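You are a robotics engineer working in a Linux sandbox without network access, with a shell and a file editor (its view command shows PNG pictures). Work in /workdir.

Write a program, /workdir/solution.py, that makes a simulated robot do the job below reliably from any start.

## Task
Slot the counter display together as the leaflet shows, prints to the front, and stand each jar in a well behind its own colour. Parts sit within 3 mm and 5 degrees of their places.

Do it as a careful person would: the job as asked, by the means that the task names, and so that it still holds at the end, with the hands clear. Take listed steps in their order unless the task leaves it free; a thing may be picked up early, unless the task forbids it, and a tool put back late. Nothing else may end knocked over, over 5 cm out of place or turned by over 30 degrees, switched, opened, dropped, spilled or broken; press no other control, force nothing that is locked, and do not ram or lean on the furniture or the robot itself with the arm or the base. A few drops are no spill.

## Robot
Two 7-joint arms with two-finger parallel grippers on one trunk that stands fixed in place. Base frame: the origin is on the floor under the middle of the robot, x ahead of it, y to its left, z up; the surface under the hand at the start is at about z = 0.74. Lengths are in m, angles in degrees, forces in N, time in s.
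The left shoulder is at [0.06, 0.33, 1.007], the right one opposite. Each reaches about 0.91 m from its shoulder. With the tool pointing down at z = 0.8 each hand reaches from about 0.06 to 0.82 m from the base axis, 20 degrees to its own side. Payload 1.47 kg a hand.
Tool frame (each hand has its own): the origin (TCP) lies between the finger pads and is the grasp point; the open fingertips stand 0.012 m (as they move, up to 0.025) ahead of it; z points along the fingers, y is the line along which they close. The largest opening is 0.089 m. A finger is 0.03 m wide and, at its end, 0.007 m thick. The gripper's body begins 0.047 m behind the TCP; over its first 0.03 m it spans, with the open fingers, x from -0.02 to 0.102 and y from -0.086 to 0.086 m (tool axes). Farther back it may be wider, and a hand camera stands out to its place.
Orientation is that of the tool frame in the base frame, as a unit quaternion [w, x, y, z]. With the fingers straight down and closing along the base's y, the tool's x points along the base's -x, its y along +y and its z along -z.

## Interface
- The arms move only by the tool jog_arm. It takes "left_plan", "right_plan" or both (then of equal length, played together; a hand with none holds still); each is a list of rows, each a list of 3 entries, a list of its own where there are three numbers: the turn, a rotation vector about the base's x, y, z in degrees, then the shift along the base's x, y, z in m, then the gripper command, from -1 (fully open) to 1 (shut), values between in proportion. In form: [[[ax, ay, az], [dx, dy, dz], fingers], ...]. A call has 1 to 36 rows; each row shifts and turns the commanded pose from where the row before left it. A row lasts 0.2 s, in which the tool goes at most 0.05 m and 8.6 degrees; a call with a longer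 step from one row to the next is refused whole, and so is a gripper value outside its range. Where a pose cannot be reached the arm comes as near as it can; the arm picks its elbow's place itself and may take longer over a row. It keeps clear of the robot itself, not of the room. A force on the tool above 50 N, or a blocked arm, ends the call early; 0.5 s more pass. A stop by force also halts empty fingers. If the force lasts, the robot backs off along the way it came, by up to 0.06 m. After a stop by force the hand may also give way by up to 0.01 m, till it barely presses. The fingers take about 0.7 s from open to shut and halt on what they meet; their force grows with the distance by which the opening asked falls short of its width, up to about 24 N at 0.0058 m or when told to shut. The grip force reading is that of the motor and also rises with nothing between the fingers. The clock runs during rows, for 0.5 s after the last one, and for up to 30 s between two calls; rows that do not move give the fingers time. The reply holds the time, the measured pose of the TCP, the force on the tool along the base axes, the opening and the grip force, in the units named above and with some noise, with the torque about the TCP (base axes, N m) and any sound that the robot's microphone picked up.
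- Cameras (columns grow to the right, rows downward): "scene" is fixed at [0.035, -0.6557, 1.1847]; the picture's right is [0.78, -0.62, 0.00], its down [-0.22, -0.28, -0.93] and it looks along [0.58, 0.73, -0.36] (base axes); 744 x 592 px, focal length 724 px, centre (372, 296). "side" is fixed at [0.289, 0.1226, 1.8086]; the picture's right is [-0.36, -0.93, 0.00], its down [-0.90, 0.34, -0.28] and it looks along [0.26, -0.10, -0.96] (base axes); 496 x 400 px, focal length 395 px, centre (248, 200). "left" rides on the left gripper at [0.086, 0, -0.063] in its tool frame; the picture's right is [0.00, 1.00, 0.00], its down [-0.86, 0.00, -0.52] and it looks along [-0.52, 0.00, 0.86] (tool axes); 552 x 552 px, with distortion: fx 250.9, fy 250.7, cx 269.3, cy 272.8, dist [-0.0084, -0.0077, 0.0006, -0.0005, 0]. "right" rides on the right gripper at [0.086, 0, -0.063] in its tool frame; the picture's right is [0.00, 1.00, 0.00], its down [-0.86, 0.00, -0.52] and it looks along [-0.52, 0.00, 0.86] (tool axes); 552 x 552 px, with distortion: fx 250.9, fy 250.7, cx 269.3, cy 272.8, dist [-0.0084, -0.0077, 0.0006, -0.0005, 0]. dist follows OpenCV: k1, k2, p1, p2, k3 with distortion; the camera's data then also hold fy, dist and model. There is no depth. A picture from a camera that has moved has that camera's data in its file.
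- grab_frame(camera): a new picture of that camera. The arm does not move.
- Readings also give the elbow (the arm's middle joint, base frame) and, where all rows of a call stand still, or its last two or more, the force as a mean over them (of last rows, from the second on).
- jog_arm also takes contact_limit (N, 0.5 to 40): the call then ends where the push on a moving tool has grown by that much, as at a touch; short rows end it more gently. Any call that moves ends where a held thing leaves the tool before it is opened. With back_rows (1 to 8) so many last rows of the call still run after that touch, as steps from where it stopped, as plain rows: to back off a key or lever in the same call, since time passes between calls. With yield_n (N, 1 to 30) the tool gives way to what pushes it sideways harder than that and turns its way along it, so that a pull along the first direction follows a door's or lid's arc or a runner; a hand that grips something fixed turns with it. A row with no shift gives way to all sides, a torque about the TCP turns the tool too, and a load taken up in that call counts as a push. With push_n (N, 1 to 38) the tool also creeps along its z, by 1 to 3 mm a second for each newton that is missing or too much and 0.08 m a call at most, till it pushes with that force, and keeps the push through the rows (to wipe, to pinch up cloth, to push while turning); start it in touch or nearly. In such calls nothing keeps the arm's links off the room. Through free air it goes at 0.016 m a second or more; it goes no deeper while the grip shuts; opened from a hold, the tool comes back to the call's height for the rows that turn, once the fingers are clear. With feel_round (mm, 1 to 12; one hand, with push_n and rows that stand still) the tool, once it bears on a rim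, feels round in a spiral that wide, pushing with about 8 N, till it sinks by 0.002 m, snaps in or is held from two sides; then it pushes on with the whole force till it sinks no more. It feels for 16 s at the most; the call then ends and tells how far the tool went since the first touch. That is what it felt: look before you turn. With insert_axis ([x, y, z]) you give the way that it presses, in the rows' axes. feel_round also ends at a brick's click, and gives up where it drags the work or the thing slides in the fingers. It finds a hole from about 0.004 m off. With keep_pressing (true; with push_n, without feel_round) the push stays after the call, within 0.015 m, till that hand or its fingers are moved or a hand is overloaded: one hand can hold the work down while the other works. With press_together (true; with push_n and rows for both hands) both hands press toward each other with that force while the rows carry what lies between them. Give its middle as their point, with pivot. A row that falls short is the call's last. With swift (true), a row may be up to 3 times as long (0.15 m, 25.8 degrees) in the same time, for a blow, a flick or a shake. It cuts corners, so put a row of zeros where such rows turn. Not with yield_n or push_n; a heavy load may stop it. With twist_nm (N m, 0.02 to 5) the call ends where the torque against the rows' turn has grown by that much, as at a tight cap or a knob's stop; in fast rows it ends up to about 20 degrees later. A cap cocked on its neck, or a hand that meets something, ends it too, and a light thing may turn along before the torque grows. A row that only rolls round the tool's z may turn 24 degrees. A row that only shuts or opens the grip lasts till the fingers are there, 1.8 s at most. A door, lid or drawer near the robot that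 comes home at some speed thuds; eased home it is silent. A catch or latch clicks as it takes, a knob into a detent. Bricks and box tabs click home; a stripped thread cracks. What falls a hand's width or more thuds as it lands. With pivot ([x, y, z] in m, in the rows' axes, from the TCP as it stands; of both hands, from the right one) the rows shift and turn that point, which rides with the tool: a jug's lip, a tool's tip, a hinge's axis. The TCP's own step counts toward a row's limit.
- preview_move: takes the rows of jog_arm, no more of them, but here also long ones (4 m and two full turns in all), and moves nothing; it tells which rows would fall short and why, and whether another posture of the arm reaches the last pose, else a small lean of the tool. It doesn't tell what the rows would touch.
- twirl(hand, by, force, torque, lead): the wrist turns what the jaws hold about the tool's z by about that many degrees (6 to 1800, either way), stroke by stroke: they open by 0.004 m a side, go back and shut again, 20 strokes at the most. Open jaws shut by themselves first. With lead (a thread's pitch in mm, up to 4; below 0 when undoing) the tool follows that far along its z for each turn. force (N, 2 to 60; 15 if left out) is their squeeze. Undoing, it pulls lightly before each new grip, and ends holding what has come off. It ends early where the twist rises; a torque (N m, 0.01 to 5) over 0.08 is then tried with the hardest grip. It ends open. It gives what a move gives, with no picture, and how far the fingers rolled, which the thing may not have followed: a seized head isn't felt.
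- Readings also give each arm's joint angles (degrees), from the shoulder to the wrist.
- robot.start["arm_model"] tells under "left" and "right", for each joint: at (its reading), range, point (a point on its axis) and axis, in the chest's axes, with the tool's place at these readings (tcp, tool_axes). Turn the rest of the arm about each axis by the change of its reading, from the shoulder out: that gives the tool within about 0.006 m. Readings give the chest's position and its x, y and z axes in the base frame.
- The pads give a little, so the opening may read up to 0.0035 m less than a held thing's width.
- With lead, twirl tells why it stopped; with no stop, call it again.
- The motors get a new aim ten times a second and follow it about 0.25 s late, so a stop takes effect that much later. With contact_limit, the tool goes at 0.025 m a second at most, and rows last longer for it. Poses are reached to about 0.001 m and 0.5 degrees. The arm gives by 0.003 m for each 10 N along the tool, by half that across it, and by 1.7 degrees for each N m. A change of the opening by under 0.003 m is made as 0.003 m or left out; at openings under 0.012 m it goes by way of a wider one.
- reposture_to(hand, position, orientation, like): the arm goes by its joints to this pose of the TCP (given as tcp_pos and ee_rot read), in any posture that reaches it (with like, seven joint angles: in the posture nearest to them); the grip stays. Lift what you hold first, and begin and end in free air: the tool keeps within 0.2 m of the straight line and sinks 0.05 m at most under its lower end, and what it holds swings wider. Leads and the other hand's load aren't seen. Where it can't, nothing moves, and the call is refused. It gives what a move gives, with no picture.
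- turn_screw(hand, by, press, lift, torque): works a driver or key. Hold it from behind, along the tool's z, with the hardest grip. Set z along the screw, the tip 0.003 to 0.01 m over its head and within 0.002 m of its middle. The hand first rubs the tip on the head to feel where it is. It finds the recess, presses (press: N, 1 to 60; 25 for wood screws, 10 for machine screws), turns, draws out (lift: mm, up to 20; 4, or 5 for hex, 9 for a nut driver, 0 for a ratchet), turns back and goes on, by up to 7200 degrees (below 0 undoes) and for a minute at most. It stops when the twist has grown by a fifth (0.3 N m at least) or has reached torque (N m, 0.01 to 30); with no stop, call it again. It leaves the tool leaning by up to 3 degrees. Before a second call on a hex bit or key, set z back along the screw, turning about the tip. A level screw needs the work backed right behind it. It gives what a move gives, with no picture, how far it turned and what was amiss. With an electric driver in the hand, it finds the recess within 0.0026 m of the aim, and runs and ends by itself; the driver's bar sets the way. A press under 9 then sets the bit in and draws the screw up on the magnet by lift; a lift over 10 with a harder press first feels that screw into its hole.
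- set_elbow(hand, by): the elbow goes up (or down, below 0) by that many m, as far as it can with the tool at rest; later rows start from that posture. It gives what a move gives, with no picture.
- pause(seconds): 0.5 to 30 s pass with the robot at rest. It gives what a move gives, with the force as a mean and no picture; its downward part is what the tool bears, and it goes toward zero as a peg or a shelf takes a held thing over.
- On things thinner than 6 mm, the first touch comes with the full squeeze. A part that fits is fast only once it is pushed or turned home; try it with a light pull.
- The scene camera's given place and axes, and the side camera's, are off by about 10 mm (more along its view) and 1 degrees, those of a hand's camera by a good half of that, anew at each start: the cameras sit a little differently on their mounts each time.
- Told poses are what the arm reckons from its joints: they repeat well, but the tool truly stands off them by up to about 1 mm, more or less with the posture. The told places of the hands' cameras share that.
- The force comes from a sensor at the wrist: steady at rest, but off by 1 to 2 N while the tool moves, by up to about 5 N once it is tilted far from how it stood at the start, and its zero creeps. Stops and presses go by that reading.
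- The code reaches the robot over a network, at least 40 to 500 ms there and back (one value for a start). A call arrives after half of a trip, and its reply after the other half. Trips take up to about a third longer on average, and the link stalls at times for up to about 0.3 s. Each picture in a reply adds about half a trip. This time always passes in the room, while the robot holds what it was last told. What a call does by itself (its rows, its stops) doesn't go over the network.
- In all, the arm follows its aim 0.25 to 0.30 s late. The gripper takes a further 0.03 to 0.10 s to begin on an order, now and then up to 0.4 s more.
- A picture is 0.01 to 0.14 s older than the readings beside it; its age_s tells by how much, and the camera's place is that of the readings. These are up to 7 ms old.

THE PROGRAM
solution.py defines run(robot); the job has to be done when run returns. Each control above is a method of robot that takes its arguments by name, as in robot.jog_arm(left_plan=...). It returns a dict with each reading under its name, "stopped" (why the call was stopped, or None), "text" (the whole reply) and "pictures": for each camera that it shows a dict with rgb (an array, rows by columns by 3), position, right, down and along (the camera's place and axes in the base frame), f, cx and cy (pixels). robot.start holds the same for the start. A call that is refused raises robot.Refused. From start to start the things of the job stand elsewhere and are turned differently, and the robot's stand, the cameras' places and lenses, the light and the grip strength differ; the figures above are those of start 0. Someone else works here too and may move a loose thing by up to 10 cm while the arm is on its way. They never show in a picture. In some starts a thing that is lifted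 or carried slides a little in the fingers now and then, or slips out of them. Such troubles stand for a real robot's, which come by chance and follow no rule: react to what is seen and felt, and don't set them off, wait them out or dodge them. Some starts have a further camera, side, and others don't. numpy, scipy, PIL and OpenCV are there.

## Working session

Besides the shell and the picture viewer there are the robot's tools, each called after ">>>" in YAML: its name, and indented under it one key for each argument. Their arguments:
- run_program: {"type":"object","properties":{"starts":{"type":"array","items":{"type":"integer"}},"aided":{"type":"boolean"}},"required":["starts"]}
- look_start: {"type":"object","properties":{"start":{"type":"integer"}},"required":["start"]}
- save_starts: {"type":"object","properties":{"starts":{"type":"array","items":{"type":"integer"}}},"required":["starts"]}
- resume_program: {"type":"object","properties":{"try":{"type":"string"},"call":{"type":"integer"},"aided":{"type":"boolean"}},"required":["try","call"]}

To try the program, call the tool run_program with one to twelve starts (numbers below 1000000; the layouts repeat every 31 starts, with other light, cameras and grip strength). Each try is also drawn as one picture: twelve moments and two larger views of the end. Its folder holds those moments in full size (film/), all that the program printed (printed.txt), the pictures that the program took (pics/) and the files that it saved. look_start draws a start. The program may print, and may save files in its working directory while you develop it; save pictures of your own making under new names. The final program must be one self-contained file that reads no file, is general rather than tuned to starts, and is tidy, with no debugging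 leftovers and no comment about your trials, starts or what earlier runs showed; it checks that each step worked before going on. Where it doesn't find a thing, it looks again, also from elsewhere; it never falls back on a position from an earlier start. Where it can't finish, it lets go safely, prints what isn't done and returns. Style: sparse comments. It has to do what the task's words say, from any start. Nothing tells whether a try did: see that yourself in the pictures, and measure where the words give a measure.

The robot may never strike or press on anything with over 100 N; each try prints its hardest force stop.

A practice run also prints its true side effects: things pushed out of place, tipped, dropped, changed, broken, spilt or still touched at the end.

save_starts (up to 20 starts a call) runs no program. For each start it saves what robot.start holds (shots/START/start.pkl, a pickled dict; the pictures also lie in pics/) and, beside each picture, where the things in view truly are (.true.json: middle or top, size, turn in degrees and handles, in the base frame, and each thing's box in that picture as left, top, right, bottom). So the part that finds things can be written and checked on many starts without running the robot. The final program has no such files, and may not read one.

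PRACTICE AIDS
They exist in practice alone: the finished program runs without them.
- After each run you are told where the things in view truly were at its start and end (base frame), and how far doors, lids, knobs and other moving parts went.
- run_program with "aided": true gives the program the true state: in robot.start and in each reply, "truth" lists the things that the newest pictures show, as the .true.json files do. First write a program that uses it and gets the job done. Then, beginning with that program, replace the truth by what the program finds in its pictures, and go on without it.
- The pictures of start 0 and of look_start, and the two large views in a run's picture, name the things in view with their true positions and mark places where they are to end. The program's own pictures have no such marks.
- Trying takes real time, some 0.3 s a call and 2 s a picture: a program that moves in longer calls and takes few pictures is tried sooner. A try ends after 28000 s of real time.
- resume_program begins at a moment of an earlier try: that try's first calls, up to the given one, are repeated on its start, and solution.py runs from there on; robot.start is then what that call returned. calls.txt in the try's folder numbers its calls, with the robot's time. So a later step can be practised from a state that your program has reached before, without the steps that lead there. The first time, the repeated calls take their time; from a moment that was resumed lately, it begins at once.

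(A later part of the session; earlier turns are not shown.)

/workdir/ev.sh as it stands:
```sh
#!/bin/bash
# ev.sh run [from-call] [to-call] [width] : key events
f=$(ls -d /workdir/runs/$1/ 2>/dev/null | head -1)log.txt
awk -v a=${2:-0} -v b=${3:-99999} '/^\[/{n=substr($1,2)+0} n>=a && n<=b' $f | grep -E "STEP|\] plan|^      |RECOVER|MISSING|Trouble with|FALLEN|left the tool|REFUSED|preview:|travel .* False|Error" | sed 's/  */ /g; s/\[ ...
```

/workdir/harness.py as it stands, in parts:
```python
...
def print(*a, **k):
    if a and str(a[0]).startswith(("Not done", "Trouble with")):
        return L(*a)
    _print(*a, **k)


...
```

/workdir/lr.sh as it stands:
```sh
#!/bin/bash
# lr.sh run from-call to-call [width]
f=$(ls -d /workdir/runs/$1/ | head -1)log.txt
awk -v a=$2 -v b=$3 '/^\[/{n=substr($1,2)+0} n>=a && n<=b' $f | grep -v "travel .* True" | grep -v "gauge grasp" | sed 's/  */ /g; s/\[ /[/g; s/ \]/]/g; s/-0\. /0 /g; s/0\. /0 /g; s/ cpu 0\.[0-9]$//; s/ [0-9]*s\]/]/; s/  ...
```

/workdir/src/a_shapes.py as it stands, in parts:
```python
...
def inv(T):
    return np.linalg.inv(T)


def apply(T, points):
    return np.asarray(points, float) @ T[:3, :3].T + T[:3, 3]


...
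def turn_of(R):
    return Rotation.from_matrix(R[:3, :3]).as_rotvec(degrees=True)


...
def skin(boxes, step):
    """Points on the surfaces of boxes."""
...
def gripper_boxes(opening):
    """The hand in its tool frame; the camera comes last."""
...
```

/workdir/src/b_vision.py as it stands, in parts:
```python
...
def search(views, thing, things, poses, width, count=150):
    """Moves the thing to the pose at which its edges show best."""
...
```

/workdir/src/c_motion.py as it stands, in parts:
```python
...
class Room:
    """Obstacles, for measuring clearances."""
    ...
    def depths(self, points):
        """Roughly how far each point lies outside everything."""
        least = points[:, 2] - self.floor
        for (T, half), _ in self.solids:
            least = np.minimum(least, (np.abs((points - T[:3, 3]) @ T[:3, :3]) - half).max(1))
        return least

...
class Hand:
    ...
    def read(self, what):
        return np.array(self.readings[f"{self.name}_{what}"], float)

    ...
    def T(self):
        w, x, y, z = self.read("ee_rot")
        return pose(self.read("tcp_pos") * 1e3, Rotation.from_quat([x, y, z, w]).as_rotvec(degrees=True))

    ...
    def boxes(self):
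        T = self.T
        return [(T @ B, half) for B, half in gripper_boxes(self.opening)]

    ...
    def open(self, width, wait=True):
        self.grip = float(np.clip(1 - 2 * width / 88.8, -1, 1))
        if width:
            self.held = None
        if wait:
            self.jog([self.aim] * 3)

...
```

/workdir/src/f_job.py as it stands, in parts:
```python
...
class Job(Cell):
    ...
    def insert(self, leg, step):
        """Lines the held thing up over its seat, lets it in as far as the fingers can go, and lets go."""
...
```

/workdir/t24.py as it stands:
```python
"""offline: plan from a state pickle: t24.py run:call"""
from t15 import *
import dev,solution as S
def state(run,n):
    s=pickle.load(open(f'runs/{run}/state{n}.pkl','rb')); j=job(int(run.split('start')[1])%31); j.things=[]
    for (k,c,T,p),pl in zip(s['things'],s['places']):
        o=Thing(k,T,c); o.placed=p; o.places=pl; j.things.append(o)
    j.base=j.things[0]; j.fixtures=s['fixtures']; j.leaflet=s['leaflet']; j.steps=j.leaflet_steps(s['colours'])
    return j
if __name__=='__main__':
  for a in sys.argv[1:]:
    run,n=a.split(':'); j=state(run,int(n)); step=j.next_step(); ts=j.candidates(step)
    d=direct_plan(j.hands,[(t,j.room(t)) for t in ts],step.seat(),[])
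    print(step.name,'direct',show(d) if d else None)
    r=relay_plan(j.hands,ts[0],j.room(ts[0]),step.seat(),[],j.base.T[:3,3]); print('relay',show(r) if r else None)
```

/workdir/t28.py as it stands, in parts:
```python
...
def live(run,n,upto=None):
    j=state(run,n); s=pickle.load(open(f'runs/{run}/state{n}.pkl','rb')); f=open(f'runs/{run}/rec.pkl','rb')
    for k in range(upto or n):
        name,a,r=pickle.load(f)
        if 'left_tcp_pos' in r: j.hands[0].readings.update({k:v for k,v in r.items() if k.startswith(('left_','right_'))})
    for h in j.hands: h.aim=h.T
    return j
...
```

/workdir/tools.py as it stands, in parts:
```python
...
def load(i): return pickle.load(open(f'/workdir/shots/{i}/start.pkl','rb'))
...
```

>>> run_program:
  starts: [13,21,24,17,5,6,23,26]
  aided: true

```text
start 13: the program ran to its end; ended at 1659 s after 920 calls; force stops 0; side effects: none; picture: runs/027_start13/film.png
truly, at the start (base frame, m): stepped side board middle [0.673, -0.007, 0.816], turned -90.0 degrees; stepped side board middle [0.673, -0.055, 0.816], turned -90.0 degrees; jar deck middle [0.517, 0.45, 0.756], turned -90.0 degrees; jar deck middle [0.517, 0.165, 0.756], turned -90.0 degrees; low front board middle [0.585, 0.45, 0.771], turned -90.0 degrees; riser board middle [0.696, 0.45, 0.793], turned -90.0 degrees; tall back board middle [0.752, 0.45, 0.831], turned -90.0 degrees; header sign middle [0.64, 0.45, 0.794], turned -90.0 degrees; pine bath salts jar middle [0.73, -0.12, 0.777], turned -104.0 degrees; lemon bath salts jar middle [0.59, -0.2, 0.777], turned -77.0 degrees; rose bath salts jar middle [0.501, -0.059, 0.777], turned 139.0 degrees; lake bath salts jar middle [0.73, -0.2, 0.777], turned -73.0 degrees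; pine bath salts jar middle [0.59, -0.12, 0.777], turned -96.0 degrees; lemon bath salts jar middle [0.66, -0.2, 0.777], turned -69.0 degrees; rose bath salts jar middle [0.66, -0.12, 0.777], turned -92.0 degrees; lake bath salts jar middle [0.522, -0.146, 0.777], turned 74.0 degrees
truly, at the end (base frame, m): stepped side board middle [0.67, 0.275, 0.822], turned -90.0 degrees; stepped side board middle [0.67, 0.055, 0.822], turned -90.0 degrees; jar deck middle [0.706, 0.166, 0.851], turned -90.0 degrees; jar deck middle [0.632, 0.165, 0.806], turned -90.0 degrees; low front board middle [0.599, 0.165, 0.791], turned -90.0 degrees; riser board middle [0.672, 0.165, 0.813], turned -90.0 degrees; tall back board middle [0.738, 0.165, 0.851], turned -90.0 degrees; header sign middle [0.738, 0.165, 0.951], turned -90.0 degrees; pine bath salts jar middle [0.632, 0.243, 0.831], turned 3.0 degrees; lemon bath salts jar middle [0.706, 0.192, 0.876], turned -57.0 degrees; rose bath salts jar middle [0.706, 0.139, 0.876], turned -174.0 degrees; lake bath salts jar middle [0.632, 0.087, 0.831], turned -55.0 degrees; pine bath salts jar middle [0.707, 0.244, 0.876], turned -97.0 degrees; lemon bath salts jar middle [0.631, 0.19, 0.831], turned -45.0 degrees; rose bath salts jar middle [0.632, 0.139, 0.831], turned 42.0 degrees; lake bath salts jar middle [0.706, 0.088, 0.876], turned 147.0 degrees
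R331:tlhwsoiw; R398:tlhwsoiw; R466:tlhwsoiw; relay2; R545:tlhwsoiw; relay2; R626:tlhwsoiw; relay2; R711:trhwsoiw; R779:tlhwsoiw; R848:trhwsoiw; done 16 real 1918

start 21: the program ran to its end; ended at 1733 s after 945 calls; force stops 0; side effects: none; picture: runs/027_start21/film.png
truly, at the start (base frame, m): stepped side board middle [0.623, -0.157, 0.816], turned -90.0 degrees; stepped side board middle [0.623, -0.205, 0.816], turned -90.0 degrees; jar deck middle [0.467, 0.3, 0.756], turned -90.0 degrees; jar deck middle [0.467, 0.015, 0.756], turned -90.0 degrees; low front board middle [0.535, 0.3, 0.771], turned -90.0 degrees; riser board middle [0.646, 0.3, 0.793], turned -90.0 degrees; tall back board middle [0.702, 0.3, 0.831], turned -90.0 degrees; header sign middle [0.59, 0.3, 0.794], turned -90.0 degrees; pine bath salts jar middle [0.68, -0.27, 0.777], turned -104.0 degrees; lemon bath salts jar middle [0.54, -0.35, 0.777], turned -77.0 degrees; rose bath salts jar middle [0.47, -0.19, 0.777], turned -100.0 degrees; lake bath salts jar middle [0.699, -0.362, 0.777], turned 42.0 degrees; pine bath salts jar middle [0.54, -0.27, 0.777], turned -96.0 degrees; lemon bath salts jar middle [0.61, -0.35, 0.777], turned -69.0 degrees; rose bath salts jar middle [0.61, -0.27, 0.777], turned -92.0 degrees; lake bath salts jar middle [0.453, -0.329, 0.777], turned -167.0 degrees
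truly, at the end (base frame, m): stepped side board middle [0.621, 0.125, 0.822], turned -90.0 degrees; stepped side board middle [0.621, -0.095, 0.822], turned -90.0 degrees; jar deck middle [0.656, 0.015, 0.851], turned -90.0 degrees; jar deck middle [0.583, 0.014, 0.806], turned -90.0 degrees; low front board middle [0.55, 0.015, 0.791], turned -90.0 degrees; riser board middle [0.623, 0.015, 0.813], turned -90.0 degrees; tall back board middle [0.689, 0.015, 0.851], turned -90.0 degrees; header sign middle [0.692, 0.015, 0.952], turned -90.0 degrees; pine bath salts jar middle [0.582, 0.092, 0.831], turned -86.0 degrees; lemon bath salts jar middle [0.583, 0.04, 0.831], turned 85.0 degrees; rose bath salts jar middle [0.656, -0.01, 0.876], turned 84.0 degrees; lake bath salts jar middle [0.584, -0.064, 0.831], turned 63.0 degrees; pine bath salts jar middle [0.656, 0.093, 0.876], turned 170.0 degrees; lemon bath salts jar middle [0.657, 0.041, 0.876], turned -110.0 degrees; rose bath salts jar middle [0.583, -0.012, 0.831], turned -63.0 degrees; lake bath salts jar middle [0.656, -0.063, 0.876], turned -163.0 degrees
R322:icnbg; R428:trhwsoiw; relay2; R506:trhwsoiw; R574:trhwsoiw; R664:trhwsoiw; R729:trhwsoiw; R795:trhwsoiw; relay2; R879:trhwsoiw; done 16 real 2034

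start 24: the program ran to its end; ended at 3126 s after 2047 calls; force stops 0; side effects: display rose on the floor; picture: runs/027_start24/film.png
truly, at the start (base frame, m): stepped side board middle [0.623, -0.107, 0.816], turned -90.0 degrees; stepped side board middle [0.623, -0.155, 0.816], turned -90.0 degrees; jar deck middle [0.467, 0.35, 0.756], turned -90.0 degrees; jar deck middle [0.469, 0.021, 0.756], turned 92.0 degrees; low front board middle [0.535, 0.35, 0.771], turned -90.0 degrees; riser board middle [0.646, 0.35, 0.793], turned -90.0 degrees; tall back board middle [0.702, 0.35, 0.831], turned -90.0 degrees; header sign middle [0.59, 0.35, 0.794], turned -90.0 degrees; pine bath salts jar middle [0.68, -0.22, 0.777], turned -104.0 degrees; lemon bath salts jar middle [0.54, -0.3, 0.777], turned -77.0 degrees; rose bath salts jar middle [0.453, -0.171, 0.777], turned 113.0 degrees; lake bath salts jar middle [0.671, -0.309, 0.777], turned -23.0 degrees; pine bath salts jar middle [0.54, -0.22, 0.777], turned -96.0 degrees; lemon bath salts jar middle [0.61, -0.3, 0.777], turned -69.0 degrees; rose bath salts jar middle [0.61, -0.22, 0.777], turned -92.0 degrees; lake bath salts jar middle [0.453, -0.277, 0.777], turned 51.0 degrees
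truly, at the end (base frame, m): stepped side board middle [0.62, 0.175, 0.822], turned -90.0 degrees; stepped side board middle [0.62, -0.045, 0.822], turned -90.0 degrees; jar deck middle [0.655, 0.065, 0.851], turned -90.0 degrees; jar deck middle [0.582, 0.065, 0.806], turned 90.0 degrees; low front board middle [0.549, 0.065, 0.791], turned -90.0 degrees; riser board middle [0.622, 0.065, 0.813], turned -90.0 degrees; tall back board middle [0.688, 0.066, 0.851], turned -90.0 degrees; header sign middle [0.688, 0.066, 0.951], turned -90.0 degrees; pine bath salts jar middle [0.655, 0.144, 0.876], turned -59.0 degrees; lemon bath salts jar middle [0.582, 0.089, 0.831], turned -12.0 degrees; rose bath salts jar middle [0.387, -0.287, 0.018], turned -153.0 degrees; lake bath salts jar middle [0.654, -0.013, 0.876], turned -68.0 degrees; pine bath salts jar middle [0.583, 0.143, 0.831], turned 4.0 degrees; lemon bath salts jar middle [0.656, 0.091, 0.876], turned 4.0 degrees; rose bath salts jar middle [0.656, 0.04, 0.876], turned -144.0 degrees; lake bath salts jar middle [0.582, -0.014, 0.831], turned 84.0 degrees
R334:trhwsoiw; R402:trhwsoiw; relay2; R490:trhwsoiw; relay2; R576:trhwsoiw; relay3; R644:trhwsoiw; R713:trhwsoiw; R755:tinwtip; R827:trhwsoiw; R1695:trhwsoiw; done 15 real 2942

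start 17: the program ran to its end; ended at 3228 s after 2063 calls; force stops 0; side effects: display pine on the floor; picture: runs/027_start17/film.png
truly, at the start (base frame, m): stepped side board middle [0.723, -0.207, 0.816], turned -90.0 degrees; stepped side board middle [0.723, -0.255, 0.816], turned -90.0 degrees; jar deck middle [0.567, 0.25, 0.756], turned -90.0 degrees; jar deck middle [0.567, -0.035, 0.756], turned -90.0 degrees; low front board middle [0.635, 0.25, 0.771], turned -90.0 degrees; riser board middle [0.746, 0.25, 0.793], turned -90.0 degrees; tall back board middle [0.802, 0.25, 0.831], turned -90.0 degrees; header sign middle [0.69, 0.25, 0.794], turned -90.0 degrees; pine bath salts jar middle [0.78, -0.32, 0.777], turned -104.0 degrees; lemon bath salts jar middle [0.64, -0.4, 0.777], turned -77.0 degrees; rose bath salts jar middle [0.57, -0.24, 0.777], turned -100.0 degrees; lake bath salts jar middle [0.78, -0.4, 0.777], turned -73.0 degrees; pine bath salts jar middle [0.63, -0.334, 0.777], turned -23.0 degrees; lemon bath salts jar middle [0.71, -0.4, 0.777], turned -69.0 degrees; rose bath salts jar middle [0.71, -0.32, 0.777], turned -92.0 degrees; lake bath salts jar middle [0.57, -0.36, 0.777], turned -115.0 degrees
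truly, at the end (base frame, m): stepped side board middle [0.721, 0.075, 0.822], turned -90.0 degrees; stepped side board middle [0.721, -0.145, 0.822], turned -90.0 degrees; jar deck middle [0.757, -0.034, 0.851], turned -90.0 degrees; jar deck middle [0.683, -0.034, 0.806], turned -90.0 degrees; low front board middle [0.65, -0.035, 0.791], turned -90.0 degrees; riser board middle [0.723, -0.035, 0.813], turned -90.0 degrees; tall back board middle [0.789, -0.035, 0.851], turned -90.0 degrees; header sign middle [0.788, -0.035, 0.951], turned -90.0 degrees; pine bath salts jar middle [0.757, 0.044, 0.876], turned -61.0 degrees; lemon bath salts jar middle [0.683, -0.008, 0.831], turned -105.0 degrees; rose bath salts jar middle [0.69, -0.182, 0.773], turned -69.0 degrees; lake bath salts jar middle [0.757, -0.112, 0.876], turned -64.0 degrees; pine bath salts jar middle [0.609, -0.573, 0.018], turned -41.0 degrees; lemon bath salts jar middle [0.756, -0.008, 0.876], turned -17.0 degrees; rose bath salts jar middle [0.757, -0.06, 0.876], turned -111.0 degrees; lake bath salts jar middle [0.683, -0.112, 0.831], turned -152.0 degrees
R276:tlhwsoiw; R363:idnl; R419:icnbg; R460:trhwsoiw; R522:trhwsoiw; relay2; R557:trhwsoiw; R622:trhwsoiw; relay2; R710:trhwsoiw; R1585:trhwsoiw; R1705:trhwsoiw; R1739:trhwsoiw; done 14 real 3091

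start 5: the program ran to its end; ended at 546 s after 279 calls; force stops 0; side effects: none; picture: runs/027_start5/film.png
truly, at the start (base frame, m): stepped side board middle [0.723, -0.107, 0.816], turned -90.0 degrees; stepped side board middle [0.723, -0.155, 0.816], turned -90.0 degrees; jar deck middle [0.541, 0.383, 0.756], turned 97.0 degrees; jar deck middle [0.567, 0.065, 0.756], turned -90.0 degrees; low front board middle [0.635, 0.35, 0.771], turned -90.0 degrees; riser board middle [0.746, 0.35, 0.793], turned -90.0 degrees; tall back board middle [0.802, 0.35, 0.831], turned -90.0 degrees; header sign middle [0.69, 0.35, 0.794], turned -90.0 degrees; pine bath salts jar middle [0.773, -0.227, 0.777], turned -149.0 degrees; lemon bath salts jar middle [0.64, -0.3, 0.777], turned -77.0 degrees; rose bath salts jar middle [0.57, -0.14, 0.777], turned -100.0 degrees; lake bath salts jar middle [0.772, -0.305, 0.777], turned 175.0 degrees; pine bath salts jar middle [0.64, -0.22, 0.777], turned -96.0 degrees; lemon bath salts jar middle [0.71, -0.3, 0.777], turned -69.0 degrees; rose bath salts jar middle [0.71, -0.22, 0.777], turned -92.0 degrees; lake bath salts jar middle [0.57, -0.26, 0.777], turned -115.0 degrees
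truly, at the end (base frame, m): stepped side board middle [0.72, 0.175, 0.822], turned -90.0 degrees; stepped side board middle [0.719, -0.045, 0.822], turned -90.0 degrees; jar deck middle [0.755, 0.065, 0.851], turned -90.0 degrees; jar deck middle [0.682, 0.065, 0.806], turned -90.0 degrees; low front board middle [0.635, 0.35, 0.771], turned -90.0 degrees; riser board middle [0.743, 0.35, 0.794], turned -90.0 degrees; tall back board middle [0.787, 0.065, 0.852], turned -90.0 degrees; header sign middle [0.69, 0.35, 0.794], turned -90.0 degrees; pine bath salts jar middle [0.773, -0.227, 0.777], turned -149.0 degrees; lemon bath salts jar middle [0.64, -0.3, 0.777], turned -77.0 degrees; rose bath salts jar middle [0.57, -0.14, 0.777], turned -100.0 degrees; lake bath salts jar middle [0.772, -0.305, 0.777], turned 175.0 degrees; pine bath salts jar middle [0.64, -0.22, 0.777], turned -96.0 degrees; lemon bath salts jar middle [0.71, -0.3, 0.777], turned -69.0 degrees; rose bath salts jar middle [0.71, -0.22, 0.777], turned -92.0 degrees; lake bath salts jar middle [0.57, -0.26, 0.777], turned -115.0 degrees
R212:tlhwsoiw; relay2; done 5 real 879

start 6: the program ran to its end; ended at 636 s after 324 calls; force stops 0; side effects: none; picture: runs/027_start6/film.png
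truly, at the start (base frame, m): stepped side board middle [0.673, -0.107, 0.816], turned -90.0 degrees; stepped side board middle [0.673, -0.155, 0.816], turned -90.0 degrees; jar deck middle [0.517, 0.35, 0.756], turned -90.0 degrees; jar deck middle [0.517, 0.065, 0.756], turned -90.0 degrees; low front board middle [0.585, 0.35, 0.771], turned -90.0 degrees; riser board middle [0.696, 0.35, 0.793], turned -90.0 degrees; tall back board middle [0.752, 0.35, 0.831], turned -90.0 degrees; header sign middle [0.64, 0.35, 0.794], turned -90.0 degrees; pine bath salts jar middle [0.726, -0.201, 0.777], turned -105.0 degrees; lemon bath salts jar middle [0.59, -0.3, 0.777], turned -77.0 degrees; rose bath salts jar middle [0.52, -0.14, 0.777], turned -100.0 degrees; lake bath salts jar middle [0.73, -0.3, 0.777], turned -73.0 degrees; pine bath salts jar middle [0.59, -0.22, 0.777], turned -96.0 degrees; lemon bath salts jar middle [0.66, -0.3, 0.777], turned -69.0 degrees; rose bath salts jar middle [0.66, -0.22, 0.777], turned -92.0 degrees; lake bath salts jar middle [0.52, -0.26, 0.777], turned -115.0 degrees
truly, at the end (base frame, m): stepped side board middle [0.671, 0.176, 0.822], turned -90.0 degrees; stepped side board middle [0.67, -0.045, 0.822], turned -90.0 degrees; jar deck middle [0.706, 0.065, 0.851], turned -90.0 degrees; jar deck middle [0.633, 0.065, 0.806], turned -90.0 degrees; low front board middle [0.585, 0.35, 0.771], turned -90.0 degrees; riser board middle [0.693, 0.35, 0.794], turned -90.0 degrees; tall back board middle [0.739, 0.066, 0.851], turned -90.0 degrees; header sign middle [0.64, 0.35, 0.794], turned -90.0 degrees; pine bath salts jar middle [0.726, -0.201, 0.777], turned -105.0 degrees; lemon bath salts jar middle [0.59, -0.3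, 0.777], turned -77.0 degrees; rose bath salts jar middle [0.52, -0.14, 0.777], turned -100.0 degrees; lake bath salts jar middle [0.73, -0.3, 0.777], turned -73.0 degrees; pine bath salts jar middle [0.59, -0.22, 0.777], turned -96.0 degrees; lemon bath salts jar middle [0.66, -0.3, 0.777], turned -69.0 degrees; rose bath salts jar middle [0.66, -0.22, 0.777], turned -92.0 degrees; lake bath salts jar middle [0.52, -0.26, 0.777], turned -115.0 degrees
R245:tlhwsoiw; done 5 real 871

start 23: the program ran to its end; ended at 688 s after 335 calls; force stops 0; side effects: none; picture: runs/027_start23/film.png
truly, at the start (base frame, m): stepped side board middle [0.673, -0.107, 0.816], turned -90.0 degrees; stepped side board middle [0.673, -0.155, 0.816], turned -90.0 degrees; jar deck middle [0.517, 0.35, 0.756], turned -90.0 degrees; jar deck middle [0.517, 0.065, 0.756], turned -90.0 degrees; low front board middle [0.585, 0.35, 0.771], turned -90.0 degrees; riser board middle [0.696, 0.35, 0.793], turned -90.0 degrees; tall back board middle [0.752, 0.35, 0.831], turned -90.0 degrees; header sign middle [0.64, 0.35, 0.794], turned -90.0 degrees; pine bath salts jar middle [0.73, -0.22, 0.777], turned -104.0 degrees; lemon bath salts jar middle [0.59, -0.3, 0.777], turned -77.0 degrees; rose bath salts jar middle [0.52, -0.14, 0.777], turned -100.0 degrees; lake bath salts jar middle [0.735, -0.313, 0.777], turned 152.0 degrees; pine bath salts jar middle [0.581, -0.229, 0.777], turned -108.0 degrees; lemon bath salts jar middle [0.66, -0.3, 0.777], turned -69.0 degrees; rose bath salts jar middle [0.66, -0.22, 0.777], turned -92.0 degrees; lake bath salts jar middle [0.52, -0.26, 0.777], turned -115.0 degrees
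truly, at the end (base frame, m): stepped side board middle [0.67, 0.175, 0.822], turned -90.0 degrees; stepped side board middle [0.671, -0.045, 0.822], turned -90.0 degrees; jar deck middle [0.705, 0.065, 0.851], turned -89.0 degrees; jar deck middle [0.632, 0.065, 0.806], turned -89.0 degrees; low front board middle [0.585, 0.35, 0.771], turned -90.0 degrees; riser board middle [0.693, 0.35, 0.794], turned -90.0 degrees; tall back board middle [0.738, 0.065, 0.851], turned -90.0 degrees; header sign middle [0.64, 0.35, 0.794], turned -90.0 degrees; pine bath salts jar middle [0.73, -0.22, 0.777], turned -104.0 degrees; lemon bath salts jar middle [0.59, -0.3, 0.777], turned -77.0 degrees; rose bath salts jar middle [0.52, -0.14, 0.777], turned -100.0 degrees; lake bath salts jar middle [0.735, -0.313, 0.777], turned 152.0 degrees; pine bath salts jar middle [0.581, -0.229, 0.777], turned -108.0 degrees; lemon bath salts jar middle [0.66, -0.3, 0.777], turned -69.0 degrees; rose bath salts jar middle [0.66, -0.22, 0.777], turned -92.0 degrees; lake bath salts jar middle [0.52, -0.26, 0.777], turned -115.0 degrees
R100:tlhwsoiw; relay2; R280:tlhwsoiw; done 5 real 939

start 26: the program ran to its end; ended at 565 s after 305 calls; force stops 0; side effects: none; picture: runs/027_start26/film.png
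truly, at the start (base frame, m): stepped side board middle [0.573, -0.157, 0.816], turned -90.0 degrees; stepped side board middle [0.573, -0.205, 0.816], turned -90.0 degrees; jar deck middle [0.417, 0.3, 0.756], turned -90.0 degrees; jar deck middle [0.41, -0.024, 0.756], turned 95.0 degrees; low front board middle [0.485, 0.3, 0.771], turned -90.0 degrees; riser board middle [0.596, 0.3, 0.793], turned -90.0 degrees; tall back board middle [0.652, 0.3, 0.831], turned -90.0 degrees; header sign middle [0.54, 0.3, 0.794], turned -90.0 degrees; pine bath salts jar middle [0.616, -0.27, 0.777], turned -154.0 degrees; lemon bath salts jar middle [0.49, -0.35, 0.777], turned -77.0 degrees; rose bath salts jar middle [0.417, -0.215, 0.777], turned 26.0 degrees; lake bath salts jar middle [0.63, -0.35, 0.777], turned -73.0 degrees; pine bath salts jar middle [0.49, -0.27, 0.777], turned -96.0 degrees; lemon bath salts jar middle [0.56, -0.35, 0.777], turned -69.0 degrees; rose bath salts jar middle [0.56, -0.27, 0.777], turned -92.0 degrees; lake bath salts jar middle [0.433, -0.315, 0.777], turned 179.0 degrees
truly, at the end (base frame, m): stepped side board middle [0.57, 0.125, 0.822], turned -90.0 degrees; stepped side board middle [0.571, -0.095, 0.822], turned -90.0 degrees; jar deck middle [0.532, 0.016, 0.806], turned -90.0 degrees; jar deck middle [0.606, 0.016, 0.851], turned 90.0 degrees; low front board middle [0.485, 0.3, 0.771], turned -90.0 degrees; riser board middle [0.593, 0.3, 0.794], turned -90.0 degrees; tall back board middle [0.639, 0.015, 0.851], turned -90.0 degrees; header sign middle [0.54, 0.3, 0.794], turned -90.0 degrees; pine bath salts jar middle [0.616, -0.27, 0.777], turned -154.0 degrees; lemon bath salts jar middle [0.49, -0.35, 0.777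], turned -77.0 degrees; rose bath salts jar middle [0.417, -0.215, 0.777], turned 26.0 degrees; lake bath salts jar middle [0.63, -0.35, 0.777], turned -73.0 degrees; pine bath salts jar middle [0.49, -0.27, 0.777], turned -96.0 degrees; lemon bath salts jar middle [0.56, -0.35, 0.777], turned -69.0 degrees; rose bath salts jar middle [0.56, -0.27, 0.777], turned -92.0 degrees; lake bath salts jar middle [0.433, -0.315, 0.777], turned 179.0 degrees
R151:tlhwsoiw; R250:tlhwsoiw; done 5 real 833
```

```bash
cd /workdir; ./ev.sh 027_start24 700 860 175 | cut -c1-175; echo; ./ev.sh 027_start17 690 740 175; ./ev.sh 027_start17 1570 2100 175 | grep -v "FALLEN pine NONE" | cut -c1-175 | head -60
```

```text
[713] jog r n13 [561.3 -194.8 882.2] F [0.2 -0.4 1.] w0.0 J7 -155 INJECTED: the held thing left the tool
[713] RECOVER Trouble('the right hand was stopped on its way')
[738] FALLEN lemon [553.6 -232.7 778.1] tilt 0 true [([555, -233, 777], 0), ([656, 91, 876], 0)]
[738] Trouble with the lemon jar in the lower deck: the right hand was stopped on its way.
[738] STEP 13 lemon jar in the lower deck
[738] plan thing [553.6 -232.7 749.6 0 0 -0.]
 left c8.0 w36 tip [2.1 0 44.9] z [0.3 0 -1.] y [0 1. 0.] take w58 [0 0 -30.] put h4.5 [0 0 8.]
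[749] preview: left hand would fall short: row 1 (row 1: joint 7 at its end (1 is at the shoulder); short by 0.044 m and 0.0 degrees; another posture of the arm reaches the la
[751] preview: left hand would fall short: row 1 (row 1: joint 7 at its end (1 is at the shoulder); short by 0.044 m and 0.0 degrees; another posture of the arm reaches the la
[755] REFUSED reposture_to it found no way there; nothing moved
[755] travel left False
[755] RECOVER Trouble('there is no way to its place')
[785] FALLEN lemon [554.5 -232.1 777.7] tilt 0 true [([555, -232, 777], 0), ([656, 91, 876], 0)]
[785] Trouble with the lemon jar in the lower deck: there is no way to its place.
[785] STEP 13 lemon jar in the lower deck
[785] plan thing [554.5 -232.1 749.2 0 0 0.]
 right c8.4 w36 tip [4.1 0 44.9] z [0.5 0 -0.9] y [0 1. 0.] take w58 [0 0 -60.] put h6.0 [0 0 8.]
[798] preview: left hand would fall short: row 3 (row 3: the arm would meet the robot's body; short by 0.034 m and 10.0 degrees; another posture of the arm reaches the last po
[814] STEP 14 rose jar in the lower deck
[814] plan thing [452.6 -170.3 748.8 0 0.2 -0.]
 right c4.6 w36 tip [0 0 44.9] z [0 0 -1.] y [0 1. 0.] take w58 [0 0 0.] put h3.0 [0 0 0.]
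[827] jog r n10 [503.1 -144.4 875.] F [-0.1 -0.6 1.] w0.0 J7 -149 INJECTED: the held thing left the tool
[827] RECOVER Trouble('the right hand was stopped on its way')
[852] FALLEN rose NONE true [([387, -287, 18], 90), ([656, 40, 876], 0)]

[690] STEP 12 pine jar in the lower deck
[690] plan thing [629.6 -334.2 749.3 -0.1 0 -0.1]
 right c4.6 w36 tip [2.1 0 40.9] z [0.3 0 -1.] y [0 1. 0.] take w58 [0 0 -15.] put h0.0 [0 0 8.]
[692] REFUSED reposture_to it found no way there; nothing moved
[693] REFUSED reposture_to it found no way there; nothing moved
[695] REFUSED reposture_to it found no way there; nothing moved
[710] jog r n13 [634.7 -282.4 869.3] F [-0.4 -0.3 0.9] w0.0 J7 -161 INJECTED: the held thing left the tool heard: thud
[710] RECOVER Trouble('the right hand was stopped on its way')
[736] FALLEN pine NONE true [([757, 44, 876], 0), ([609, -573, 18], 90)]
[1572] Trouble with the pine jar in the lower deck: it is not to be seen.
[1572] STEP 12 lemon jar in the lower deck
[1572] plan thing [674. -339.7 749.4 0 0 0.]
 right c3.9 w36 tip [4.1 0 34.9] z [0.5 0 -0.9] y [0 1. 0.] take w58 [0 0 -60.] put h0.0 [0 0 -16.]
[1585] jog r n9 [671.1 -259.3 869.2] F [-0.9 1.4 0.5] w0.0 J7 -93 INJECTED: the held thing left the tool
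[1585] RECOVER Trouble('the right hand was stopped on its way')
[1610] FALLEN lemon [711.4 -275.7 767.7] tilt 89 true [([713, -275, 767], 90), ([756, -8, 876], 0)]
[1610] Trouble with the lemon jar in the lower deck: the right hand was stopped on its way.
[1610] STEP 12 lemon jar in the lower deck
[1610] plan thing [689.5 -294. 767.6 -38.8 81.9 22.7]
 right c22.3 w36 tip [7.9 0 41.] z [1. 0 -0.3] y [0 1. 0.] take w58 [0 0 0.] put h0.0 [0 0 0.]
[1642] STEP 13 rose jar in the lower deck
[1642] plan NONE
[1669] FALLEN rose [689.1 -182.6 774.1] tilt 102 true [([690, -182, 773], 104), ([757, -60, 876], 0)]
[1669] Trouble with the rose jar in the lower deck: no grip fits.
[1669] STEP 13 rose jar in the lower deck
[1669] plan NONE
[1694] FALLEN rose [689.3 -182.6 773.5] tilt 101 true [([690, -182, 773], 104), ([757, -60, 876], 0)]
[1694] Trouble with the rose jar in the lower deck: no grip fits.
[1694] STEP 13 lake jar in the lower deck
[1694] plan thing [569.4 -360 749.2 0 0.2 -0.1]
 right c5.5 w36 tip [2.1 0 34.9] z [0.3 0 -1.] y [0 -1. -0.] take w58 [0 0 75.] put h0.0 [0 0 -8.]
[1705] jog r n13 [652.3 -242. 884.6] F [-0.7 1.9 0.5] w0.0 J7 -4 INJECTED: the held thing left the tool
[1705] RECOVER Trouble('the right hand was stopped on its way')
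[1727] FALLEN lake [633. -272.8 777.5] tilt 0 true [([757, -112, 876], 0), ([634, -272, 777], 0)]
[1727] Trouble with the lake jar in the lower deck: the right hand was stopped on its way.
[1727] STEP 13 lake jar in the lower deck
[1727] plan thing [633. -272.8 749. 0 0 0.]
 right c3.5 w36 tip [0 0 34.9] z [0 0 -1.] y [0 1. 0.] take w58 [0 0 -15.] put h0.0 [0 0 -8.]
[1739] jog r n9 [682. -112.3 899.] F [-0.8 1.7 0.5] w7.7 J7 -145 stopped in row 9 (right hand): the held thing left the tool; the commanded pose is now the measured one
[1739] RECOVER Trouble('the right hand was stopped on its way')
[1764] FALLEN lake [683.4 -112.6 830.8] tilt 0 true [([757, -112, 876], 0), ([683, -112, 831], 0)]
[1764] Trouble with the lake jar in the lower deck: the right hand was stopped on its way.
[1764] STEP 13 lake jar in the lower deck
[1764] STEP 14 pine jar in the lower deck
[1764] plan NONE
[2051] Trouble with the pine jar in the lower deck: it is not to be seen.
```

```bash
cd /workdir && cat > t29.py <<'EOF'
"""jar falls: height vs outcome"""
import glob,re,numpy as np,sys
rows=[]
for f in sorted(glob.glob('runs/0[12]*/log.txt')):
    L=open(f).read().split('\n'); step=''
    for i,l in enumerate(L):
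        if 'STEP' in l: step=l
        if 'left the tool' in l and ' jar' in step:
            p=np.array(re.search(r'\[([-\d. ]+)\] F',l).group(1).split(),float); col=step.split(' jar')[0].split()[-1]
            fl=next((x for x in L[i:i+60] if 'FALLEN '+col in x and 'true' in x),None)
            if not fl: continue
            tr=eval(fl.split('true ')[1].split('] [')[0]+']')
            tr=[t for t in tr if not(t[1]==0 and t[0][2]>870)] or tr
            if not tr: continue
            t=min(tr,key=lambda t:np.hypot(*(np.array(t[0][:2])-p[:2]))-200*(t[1]>20))
            rows.append(('INJ' if 'INJ' in l else 'nat',p[2],f[5:-8],int(t[1]),(np.array(t[0][:2])-p[:2]).round().tolist(),t[0][2]))
for k in('nat','INJ'):
    print(k,'; '.join('%s z%.0f t%d d%d,%d z%d'%(r[2].replace('_start',':') if k=='nat' else '',r[1],r[3],*r[4],r[5]) for r in sorted(rows,key=lambda r:r[1]) if r[0]==k and (k=='nat' or r[2]>'027')))
EOF
python3 t29.py; ./lr.sh 027_start21 310 330 200 | cut -c1-200
```

```text
nat 019:6 z839 t0 d2,0 z777; 021:110 z839 t0 d2,3 z777; 027:17 z843 t0 d6,-6 z777; 019:6 z844 t90 d5,10 z767; 027:17 z849 t104 d42,24 z773; 025:123 z849 t0 d0,3 z777; 025:125 z869 t90 d-14,22 z767; 021:110 z872 t0 d5,-27 z777; 021:101 z882 t90 d-10,-47 z767; 021:98 z887 t90 d-45,-42 z767; 021:113 z887 t90 d34,30 z767; 027:17 z899 t0 d1,0 z831; 019:9 z906 t90 d-82,-32 z767; 019:6 z906 t90 d57,-26 z767; 025:121 z908 t90 d56,0 z767; 025:125 z915 t90 d-2,-76 z767; 019:0 z945 t0 d-16,0 z777; 019:0 z986 t90 d-3,10 z832
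INJ  z851 t90 d1,-25 z767;  z862 t0 d-26,-37 z777;  z866 t90 d10,-73 z767;  z869 t90 d42,-16 z767;  z869 t90 d-26,-291 z18;  z872 t0 d23,-37 z777;  z873 t0 d26,-29 z777;  z875 t90 d-116,-143 z18;  z882 t0 d-6,-38 z777;  z884 t90 d51,-66 z767;  z885 t0 d-18,-30 z777;  z890 t90 d-2,-79 z767;  z890 t0 d-8,-27 z777;  z895 t90 d13,12 z767;  z896 t90 d-14,-85 z767;  z897 t0 d20,-29 z777;  z899 t0 d13,-38 z777;  z904 t90 d52,-42 z767;  z906 t0 d16,-46 z777;  z910 t90 d32,1 z767;  z910 t89 d-1,-14 z775;  z912 t90 d-8,4 z767;  z918 t90 d-54,-20 z767;  z923 t0 d-14,-25 z777;  z927 t0 d-15,-18 z777;  z933 t90 d-9,17 z767;  z933 t90 d26,-32 z767;  z934 t90 d20,-25 z767;  z939 t90 d13,-25 z767
[312] jog l n3 [466.2 237.6 984.7] F [0.2 0.7 0.] w36.1 J7 129 
[315] jog l n8 [527. 357.3 1006.2] F [0.7 1.3 0.] w36.1 J7 125 
[318] jog l n7 [369.4 409.4 1089.3] F [0.2 1. -0.2] w12.9 J7 132 
[319] rep l n0 [369.9 409.6 1090.3] F [0.1 1. -0.1] w12.9 J7 -127 
[321] jog l n8 [517.8 256.3 1006.8] F [0.8 0.6 -0.4] w12.9 J7 -130 
[322] FALLEN header [590.1 300.4 794.5] tilt 0 true [([590.0, 300.0, 794.0], 0)] [304, 307, 310, 313, 316, 322] cpu 2.1
[322] seek ['header'] cpu 5.6
[322] RECOVER Trouble('it could not be gripped')
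[322] Trouble with the header: it could not be gripped.
[322] STEP 7 header real 867
[322] misfit 97.9 285.3 -157.9 [-97. 285.7 -157.7 0.1 -0.3 -0.1]
[322] plan thing [590.6 300.5 749.4 0.1 -0.6 0.2]
 left c2.8 w5 tip [0 0 60.2] z [0 -0.5 -0.9] y [-1. 0 0.] take w36 [0 0 0.] put h0.0 [0 0 0.]
[324] jog l n11 [589.2 312.7 891.9] F [0.6 1.2 0.7] w12.9 J7 -116 
[325] jog l n2 [589.3 312.4 891.4] F [0.6 1.1 0.7] w36.1 J7 -116 
[326] fit [326] header 0.87/46 [0.5 0 0 0 0.6 -0.1]
[327] jog l n18 c6 [590.1 312.2 831.1] F [0.6 1.1 1.1] w36.1 J7 -120 
[328] fit [328] header 0.81/43 [-1.7 -0.2 0 0 1. -0.]
[329] jog l n2 [590.1 312.3 831.4] F [0.2 1. 1.7] w5.3 J7 -120 
[330] jog l n7 c15 [590.2 312.8 863.9] F [0.3 1.2 0.8] w5.3 J7 -117 
```

```bash
cd /workdir && ./lr.sh 027_start21 294 302 200 | tail -12; ./lr.sh 027_start21 333 352 230 | cut -c1-230; grep -n "header" runs/027_start21/log.txt | tail -n +25 | grep -o "^[0-9]*:\[[0-9]*\|header [0-9./]* \[[^]]*\]" | grep -B1 header | tr '\n' ' ' | sed 's/  */ /g; s/[0-9]*:\[/\n[/g' | awk 'NR%6==0' | cut -c1-100 | head -20
```

```text
[295] jog l n29 [590.7 312.9 890.7] F [0.9 1.1 1.2] w12.9 J7 60 
[296] jog l n2 [590.5 312.7 890.4] F [0.6 1.3 1.] w36.1 J7 60 
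[297] fit [297] header 0.65/77 [-0.1 0.1 0 0 0 0.1]
[298] jog l n17 c6 [589.8 313.7 830.6] F [0.5 1.1 1.1] w36.1 J7 55 
[299] fit [299] header 0.42/55 [1.9 0 0 0 -0.3 1.]
[300] jog l n2 [589.8 313.6 831.1] F [0.4 1.3 1.1] w36.1 J7 55 
[301] jog l n16 c8 [593.1 313.3 890.6] F [0.5 1. 0.6] w36.1 J7 60 
[334] jog l n3 [687.2 27.6 1050.1] F [0.8 0.3 0.3] w5.3 J7 -73 
[336] jog r n23 [528.7 13.3 979.5] F [-1.2 -0.5 -0.5] w12.9 J7 137 
[336] post eye [-204.7 -2.2 168.4]
[338] fit [337, 338] deck 0.97/495 [0.5 0.6 -0.1 0 -0.3 -0.]; header 0.71/155 [-0.3 0.2 0.4 -0.3 -0.1 0.1]
[338] fit [337, 338] deck 0.97/495 [0.5 0.6 -0.1 0 -0.3 -0.]; header 0.71/156 [-0.2 0.2 0.5 -0.3 -0.1 0.1]
[339] jog l n1 c5 [686.9 26.6 1048.5] F [0.2 0.9 0.] w5.3 J7 -73 
[340] jog l n14 c5 [687.6 26.8 1011.6] F [0.3 1. 0.1] w5.3 J7 -75 
[342] fit [341, 342] header 0.75/150 [0 0.6 0 0.2 0 0.1]
[342] fit [341, 342] header 0.75/150 [-0.2 0.6 0 0.2 -0.1 0.1]
[343] jog l n21 c5 [686.8 26.9 988.9] F [0.4 1.4 0.6] w5.3 J7 -77 
[345] fit [344, 345] header 0.53/163 [0.1 0.5 -0.2 0.6 0 -0.1]
[345] fit [344, 345] header 0.53/164 [-0.1 -1.3 -1. -2.3 -0.1 0.1]
[345] misfit 0.7 0.5 1.0 [0.4 0.5 -0.2 0.7 0.1 0.1]
[346] jog l n2 [686.8 27. 989.] F [0.4 1.4 0.9] w12.9 J7 -77 
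[347] jog l n13 c8 [687.1 54.1 1042.1] F [0.3 0.9 0.6] w12.9 J7 -76 
[347] misfit 0.7 0.5 1.0 [0.4 0.5 -0.2 0.7 0.1 0.1]
[349] fit [348, 349] side 0.52/73 [0.2 0.1 0 -0.6 0 0.]; header 0.75/151 [0.9 -0.3 -0.8 -0.7 0.4 -0.]
[349] fit [348, 349] side 0.53/73 [0.2 0.1 0 -0.6 0 0.]; header 0.76/150 [1.2 0.1 -2. 0 0.5 0.1]
[349] misfit 1.2 0.1 -1.1 [0.8 0 -1.1 0 0.3 0.1]
[349] STEP 8 pine jar in the upper deck real 934
[349] misfit 116.0 363.0 -98.6 [-117.3 -363. -97.4 -0.3 0.6 0.2]
[349] misfit 25.0 363.0 -99.3 [22.9 -363.1 -99.6 0 0.8 0.2]
[349] plan thing [679.1 -269.3 749.7 0.1 0.2 0.2]
 right c3.8 w36 tip [2.1 0 34.9] z [0.3 0 -1.] y [0 1. 0.] take w58 [0 0 -45.] put h0.0 [0 0 0.] cpu 2.1
[351] jog l n16 [369.9 409.5 1090.9] F [0.3 0.7 0.3] w12.9 J7 -75 
[622 header 0.30/146 [ 0.4 -0.7 0.2 0. 1.1 -0.1] 
[638 header 0.45/150 [ 0.4 -0.3 0.2 0.1 1.6 -0.2] 
[705 header 0.20/101 [ 0.2 0.8 -0. 0.1 0.1 0.1] 
[716 header 0.24/93 [ 0.3 1. -0. -0.1 0.7 0.1] 
[859 header 0.61/23 [ 0.2 -0.8 -0.1 -0. 0.5 -0.1] 
[928 header 0.78/45 [ 0.1 0.1 0. 0. 0.6 -0. ] 
```

```bash
cd /workdir && cat > t30.py <<'EOF'
"""truth of a thing over the calls: t30.py run word"""
import pickle,sys
f=open(f'runs/{sys.argv[1]}/rec.pkl','rb'); k=0; last={}
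while True:
    try: name,a,r=pickle.load(f)
    except EOFError: break
    k+=1
    for t in r.get('truth') or []:
        if sys.argv[2] in t['name']:
            s=str({x:t[x] for x in t if x in('centre','tilt','yaw')})
            if s not in last and k>=int(sys.argv[3]) : print(k,s)
            last[s]=1
EOF
python3 t30.py 027_start21 header 340 | head -20; python3 t30.py 027_start21 "tall back" 340 | head
```

```text
340 {'centre': [0.688, 0.015, 0.975], 'yaw': -90.0, 'tilt': 1}
342 {'centre': [0.688, 0.015, 0.974], 'yaw': -90.0, 'tilt': 1}
343 {'centre': [0.688, 0.015, 0.952], 'yaw': -90.0, 'tilt': 1}
346 {'centre': [0.689, 0.015, 0.951], 'yaw': -90.0, 'tilt': 0}
614 {'centre': [0.689, 0.015, 0.952], 'yaw': -90.0, 'tilt': 1}
617 {'centre': [0.692, 0.015, 0.952], 'yaw': -90.0, 'tilt': 4}
620 {'centre': [0.691, 0.015, 0.952], 'yaw': -90.0, 'tilt': 4}
623 {'centre': [0.693, 0.015, 0.952], 'yaw': -90.0, 'tilt': 5}
633 {'centre': [0.691, 0.015, 0.952], 'yaw': -90.0, 'tilt': 2}
634 {'centre': [0.691, 0.015, 0.952], 'yaw': -90.0, 'tilt': 3}
344 {'centre': [0.688, 0.015, 0.851], 'yaw': -90.0, 'tilt': 0}
623 {'centre': [0.689, 0.015, 0.852], 'yaw': -90.0, 'tilt': 1}
636 {'centre': [0.689, 0.016, 0.852], 'yaw': -90.0, 'tilt': 1}
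642 {'centre': [0.689, 0.015, 0.851], 'yaw': -90.0, 'tilt': 1}
```

```bash
cd /workdir && ./ev.sh 027_start21 570 650 170 | tail -8; ./lr.sh 027_start21 610 640 150 | grep -v "fit \[" | cut -c1-150
```

```text
[574] jog r n17 [678.4 -284.2 906.3] F [-1. -0.5 0.3] w0.0 J7 -148 INJECTED: the held thing left the tool
[574] RECOVER Trouble('the right hand was stopped on its way')
[599] FALLEN lake [693.3 -328.8 777.] tilt 0 true [([694, -330, 777], 0), ([453, -329, 777], 0)]
[599] Trouble with the lake jar in the upper deck: the right hand was stopped on its way.
[599] STEP 11 lake jar in the upper deck
[599] plan thing [452.2 -327.8 749.9 0.1 0 0.2]
 right c7.9 w36 tip [0 0 44.9] z [0 0 -1.] y [0 -1. -0.] take w58 [0 0 0.] put h6.0 [0 0 8.]
[611] jog r n9 [654.7 -62.7 953.9] F [-0.9 -0.3 -0.1] w35.6 J7 21 
[613] jog l n19 [497.1 -62.9 895.1] F [1.1 3.2 2.5] w12.9 J7 148 
[613] post eye [-202.7 -0.3 142.2]
[616] jog r n1 c5 [656.1 -62. 955.1] F [-1.4 0.5 0.] w35.6 J7 20 
[617] jog r n10 c5 [656.9 -62.2 936.2] F [-1. -0.1 -0.3] w35.6 J7 21 
[620] jog r n14 c5 [659.1 -61.7 932.4] F [-2.3 0 -0.9] w35.6 J7 21 stopped in row 11 (right hand): the force on the tool changed by as much as was ask
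[622] misfit 0.8 0.3 15.1 [0.9 0.1 15. -0.1 -0.4 -0.1]
[623] jog r n2 [659.2 -61.6 938.8] F [-1. 0.1 -0.5] w35.6 J7 20 
[626] jog r n14 c5 [658.7 -61.9 930.2] F [-2.3 0.1 -1.7] w35.6 J7 21 stopped in row 13 (right hand): the force on the tool changed by as much as was a
[628] misfit 0.5 0.2 13.0 [-0.3 0 12.9 0.1 -0.2 -0.1]
[629] jog r n3 [659.6 -62.2 938.3] F [-1.3 0.2 -0.4] w35.6 J7 20 
[630] jog r n1 [658.5 -61.9 936.] F [-1.3 -0.1 -0.6] w35.6 J7 21 
[633] jog r n12 c5 [659.2 -61.5 932.9] F [-2.5 0 -0.7] w35.6 J7 20 stopped in row 10 (right hand): the force on the tool changed by as much as was ask
[635] misfit 0.3 0.3 14.6 [0.3 0.3 14.6 0 0.1 0.3]
[636] jog r n3 [659.5 -61.6 939.2] F [-1.2 0.2 -0.6] w35.6 J7 20 
[639] jog r n14 c5 [659.3 -62.4 929.8] F [-2.9 0.4 -1.8] w35.6 J7 20 stopped in row 14 (right hand): the force on the tool changed by as much as was a
```

```bash
cd /workdir && cat > /tmp/a.py <<'EOF'
import sys,glob; sys.path.insert(0,'/workdir')
from t28 import *
np.set_printoptions(precision=1,suppress=True)
for c in (616,617,620,626,639):
    j=live('027_start21',599,c); h=j.hands[1]; hd=[t for t in j.things if t.kind=='header'][0]
    P=apply(inv(h.T),skin(hd.boxes(),2)); 
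    d=Room(boxes=gripper_boxes(h.opening)).depths(P); k=np.argmin(d)
    print(c,h.T[:3,3],turn_of(h.T),hd.T[:3,3],turn_of(hd.T),'clear %.1f at'%d[k],P[k], 'min|x|', [ (hh, np.round(np.abs(P[(P[:,2]<-hh)&(np.abs(P[:,1])<55),0]).min(),1)) for hh in (30,43,50,55,60) if ((P[:,2]<-hh)&(np.abs(P[:,1])<55)).any()])
EOF
python3 /tmp/a.py; python3 -c "
import cv2,numpy as np
a=[cv2.imread('runs/027_start21/v%d.png'%k) for k in (622,)]
cv2.imwrite('v/f.png',np.hstack(a))"
```

```text
616 [656.9 -62.2 936.2] [-179.6  -12.6    1.6] [687.8  15.3 906.6] [-0.1 -0.1 -0. ] clear 1.0 at [ 24.   26.1 -44.6] min|x| [(30, np.float64(24.0)), (43, np.float64(24.0)), (50, np.float64(26.7)), (55, np.float64(29.4)), (60, np.float64(34.9))]
617 [659.1 -61.7 932.4] [179.3  12.4  -1.6] [687.8  15.3 906.6] [-0.1 -0.1 -0. ] clear -1.3 at [ 21.7  26.4 -48.3] min|x| [(30, np.float64(21.7)), (43, np.float64(21.7)), (50, np.float64(24.4)), (55, np.float64(27.0)), (60, np.float64(29.7))]
620 [659.2 -61.6 938.8] [179.2  12.4  -2.7] [687.8  15.3 906.6] [-0.1 -0.1 -0. ] clear 0.8 at [ 23.8   6.7 -48.8] min|x| [(30, np.float64(21.2)), (43, np.float64(23.8)), (50, np.float64(26.4)), (55, np.float64(29.0))]
626 [659.6 -62.2 938.3] [-179.3  -12.2    2.9] [687.8  15.3 906.6] [-0.1 -0.1 -0. ] clear 0.1 at [ 22.5  25.6 -42.9] min|x| [(30, np.float64(20.9)), (43, np.float64(23.4)), (50, np.float64(25.9)), (55, np.float64(28.5))]
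639 [659.6 -62.4 936.7] [179.3  12.8  -2.5] [687.8  15.3 906.6] [-0.1 -0.1 -0. ] clear -1.2 at [ 21.7  19.8 -44.2] min|x| [(30, np.float64(20.9)), (43, np.float64(20.9)), (50, np.float64(23.5)), (55, np.float64(26.2)), (60, np.float64(31.7))]
```

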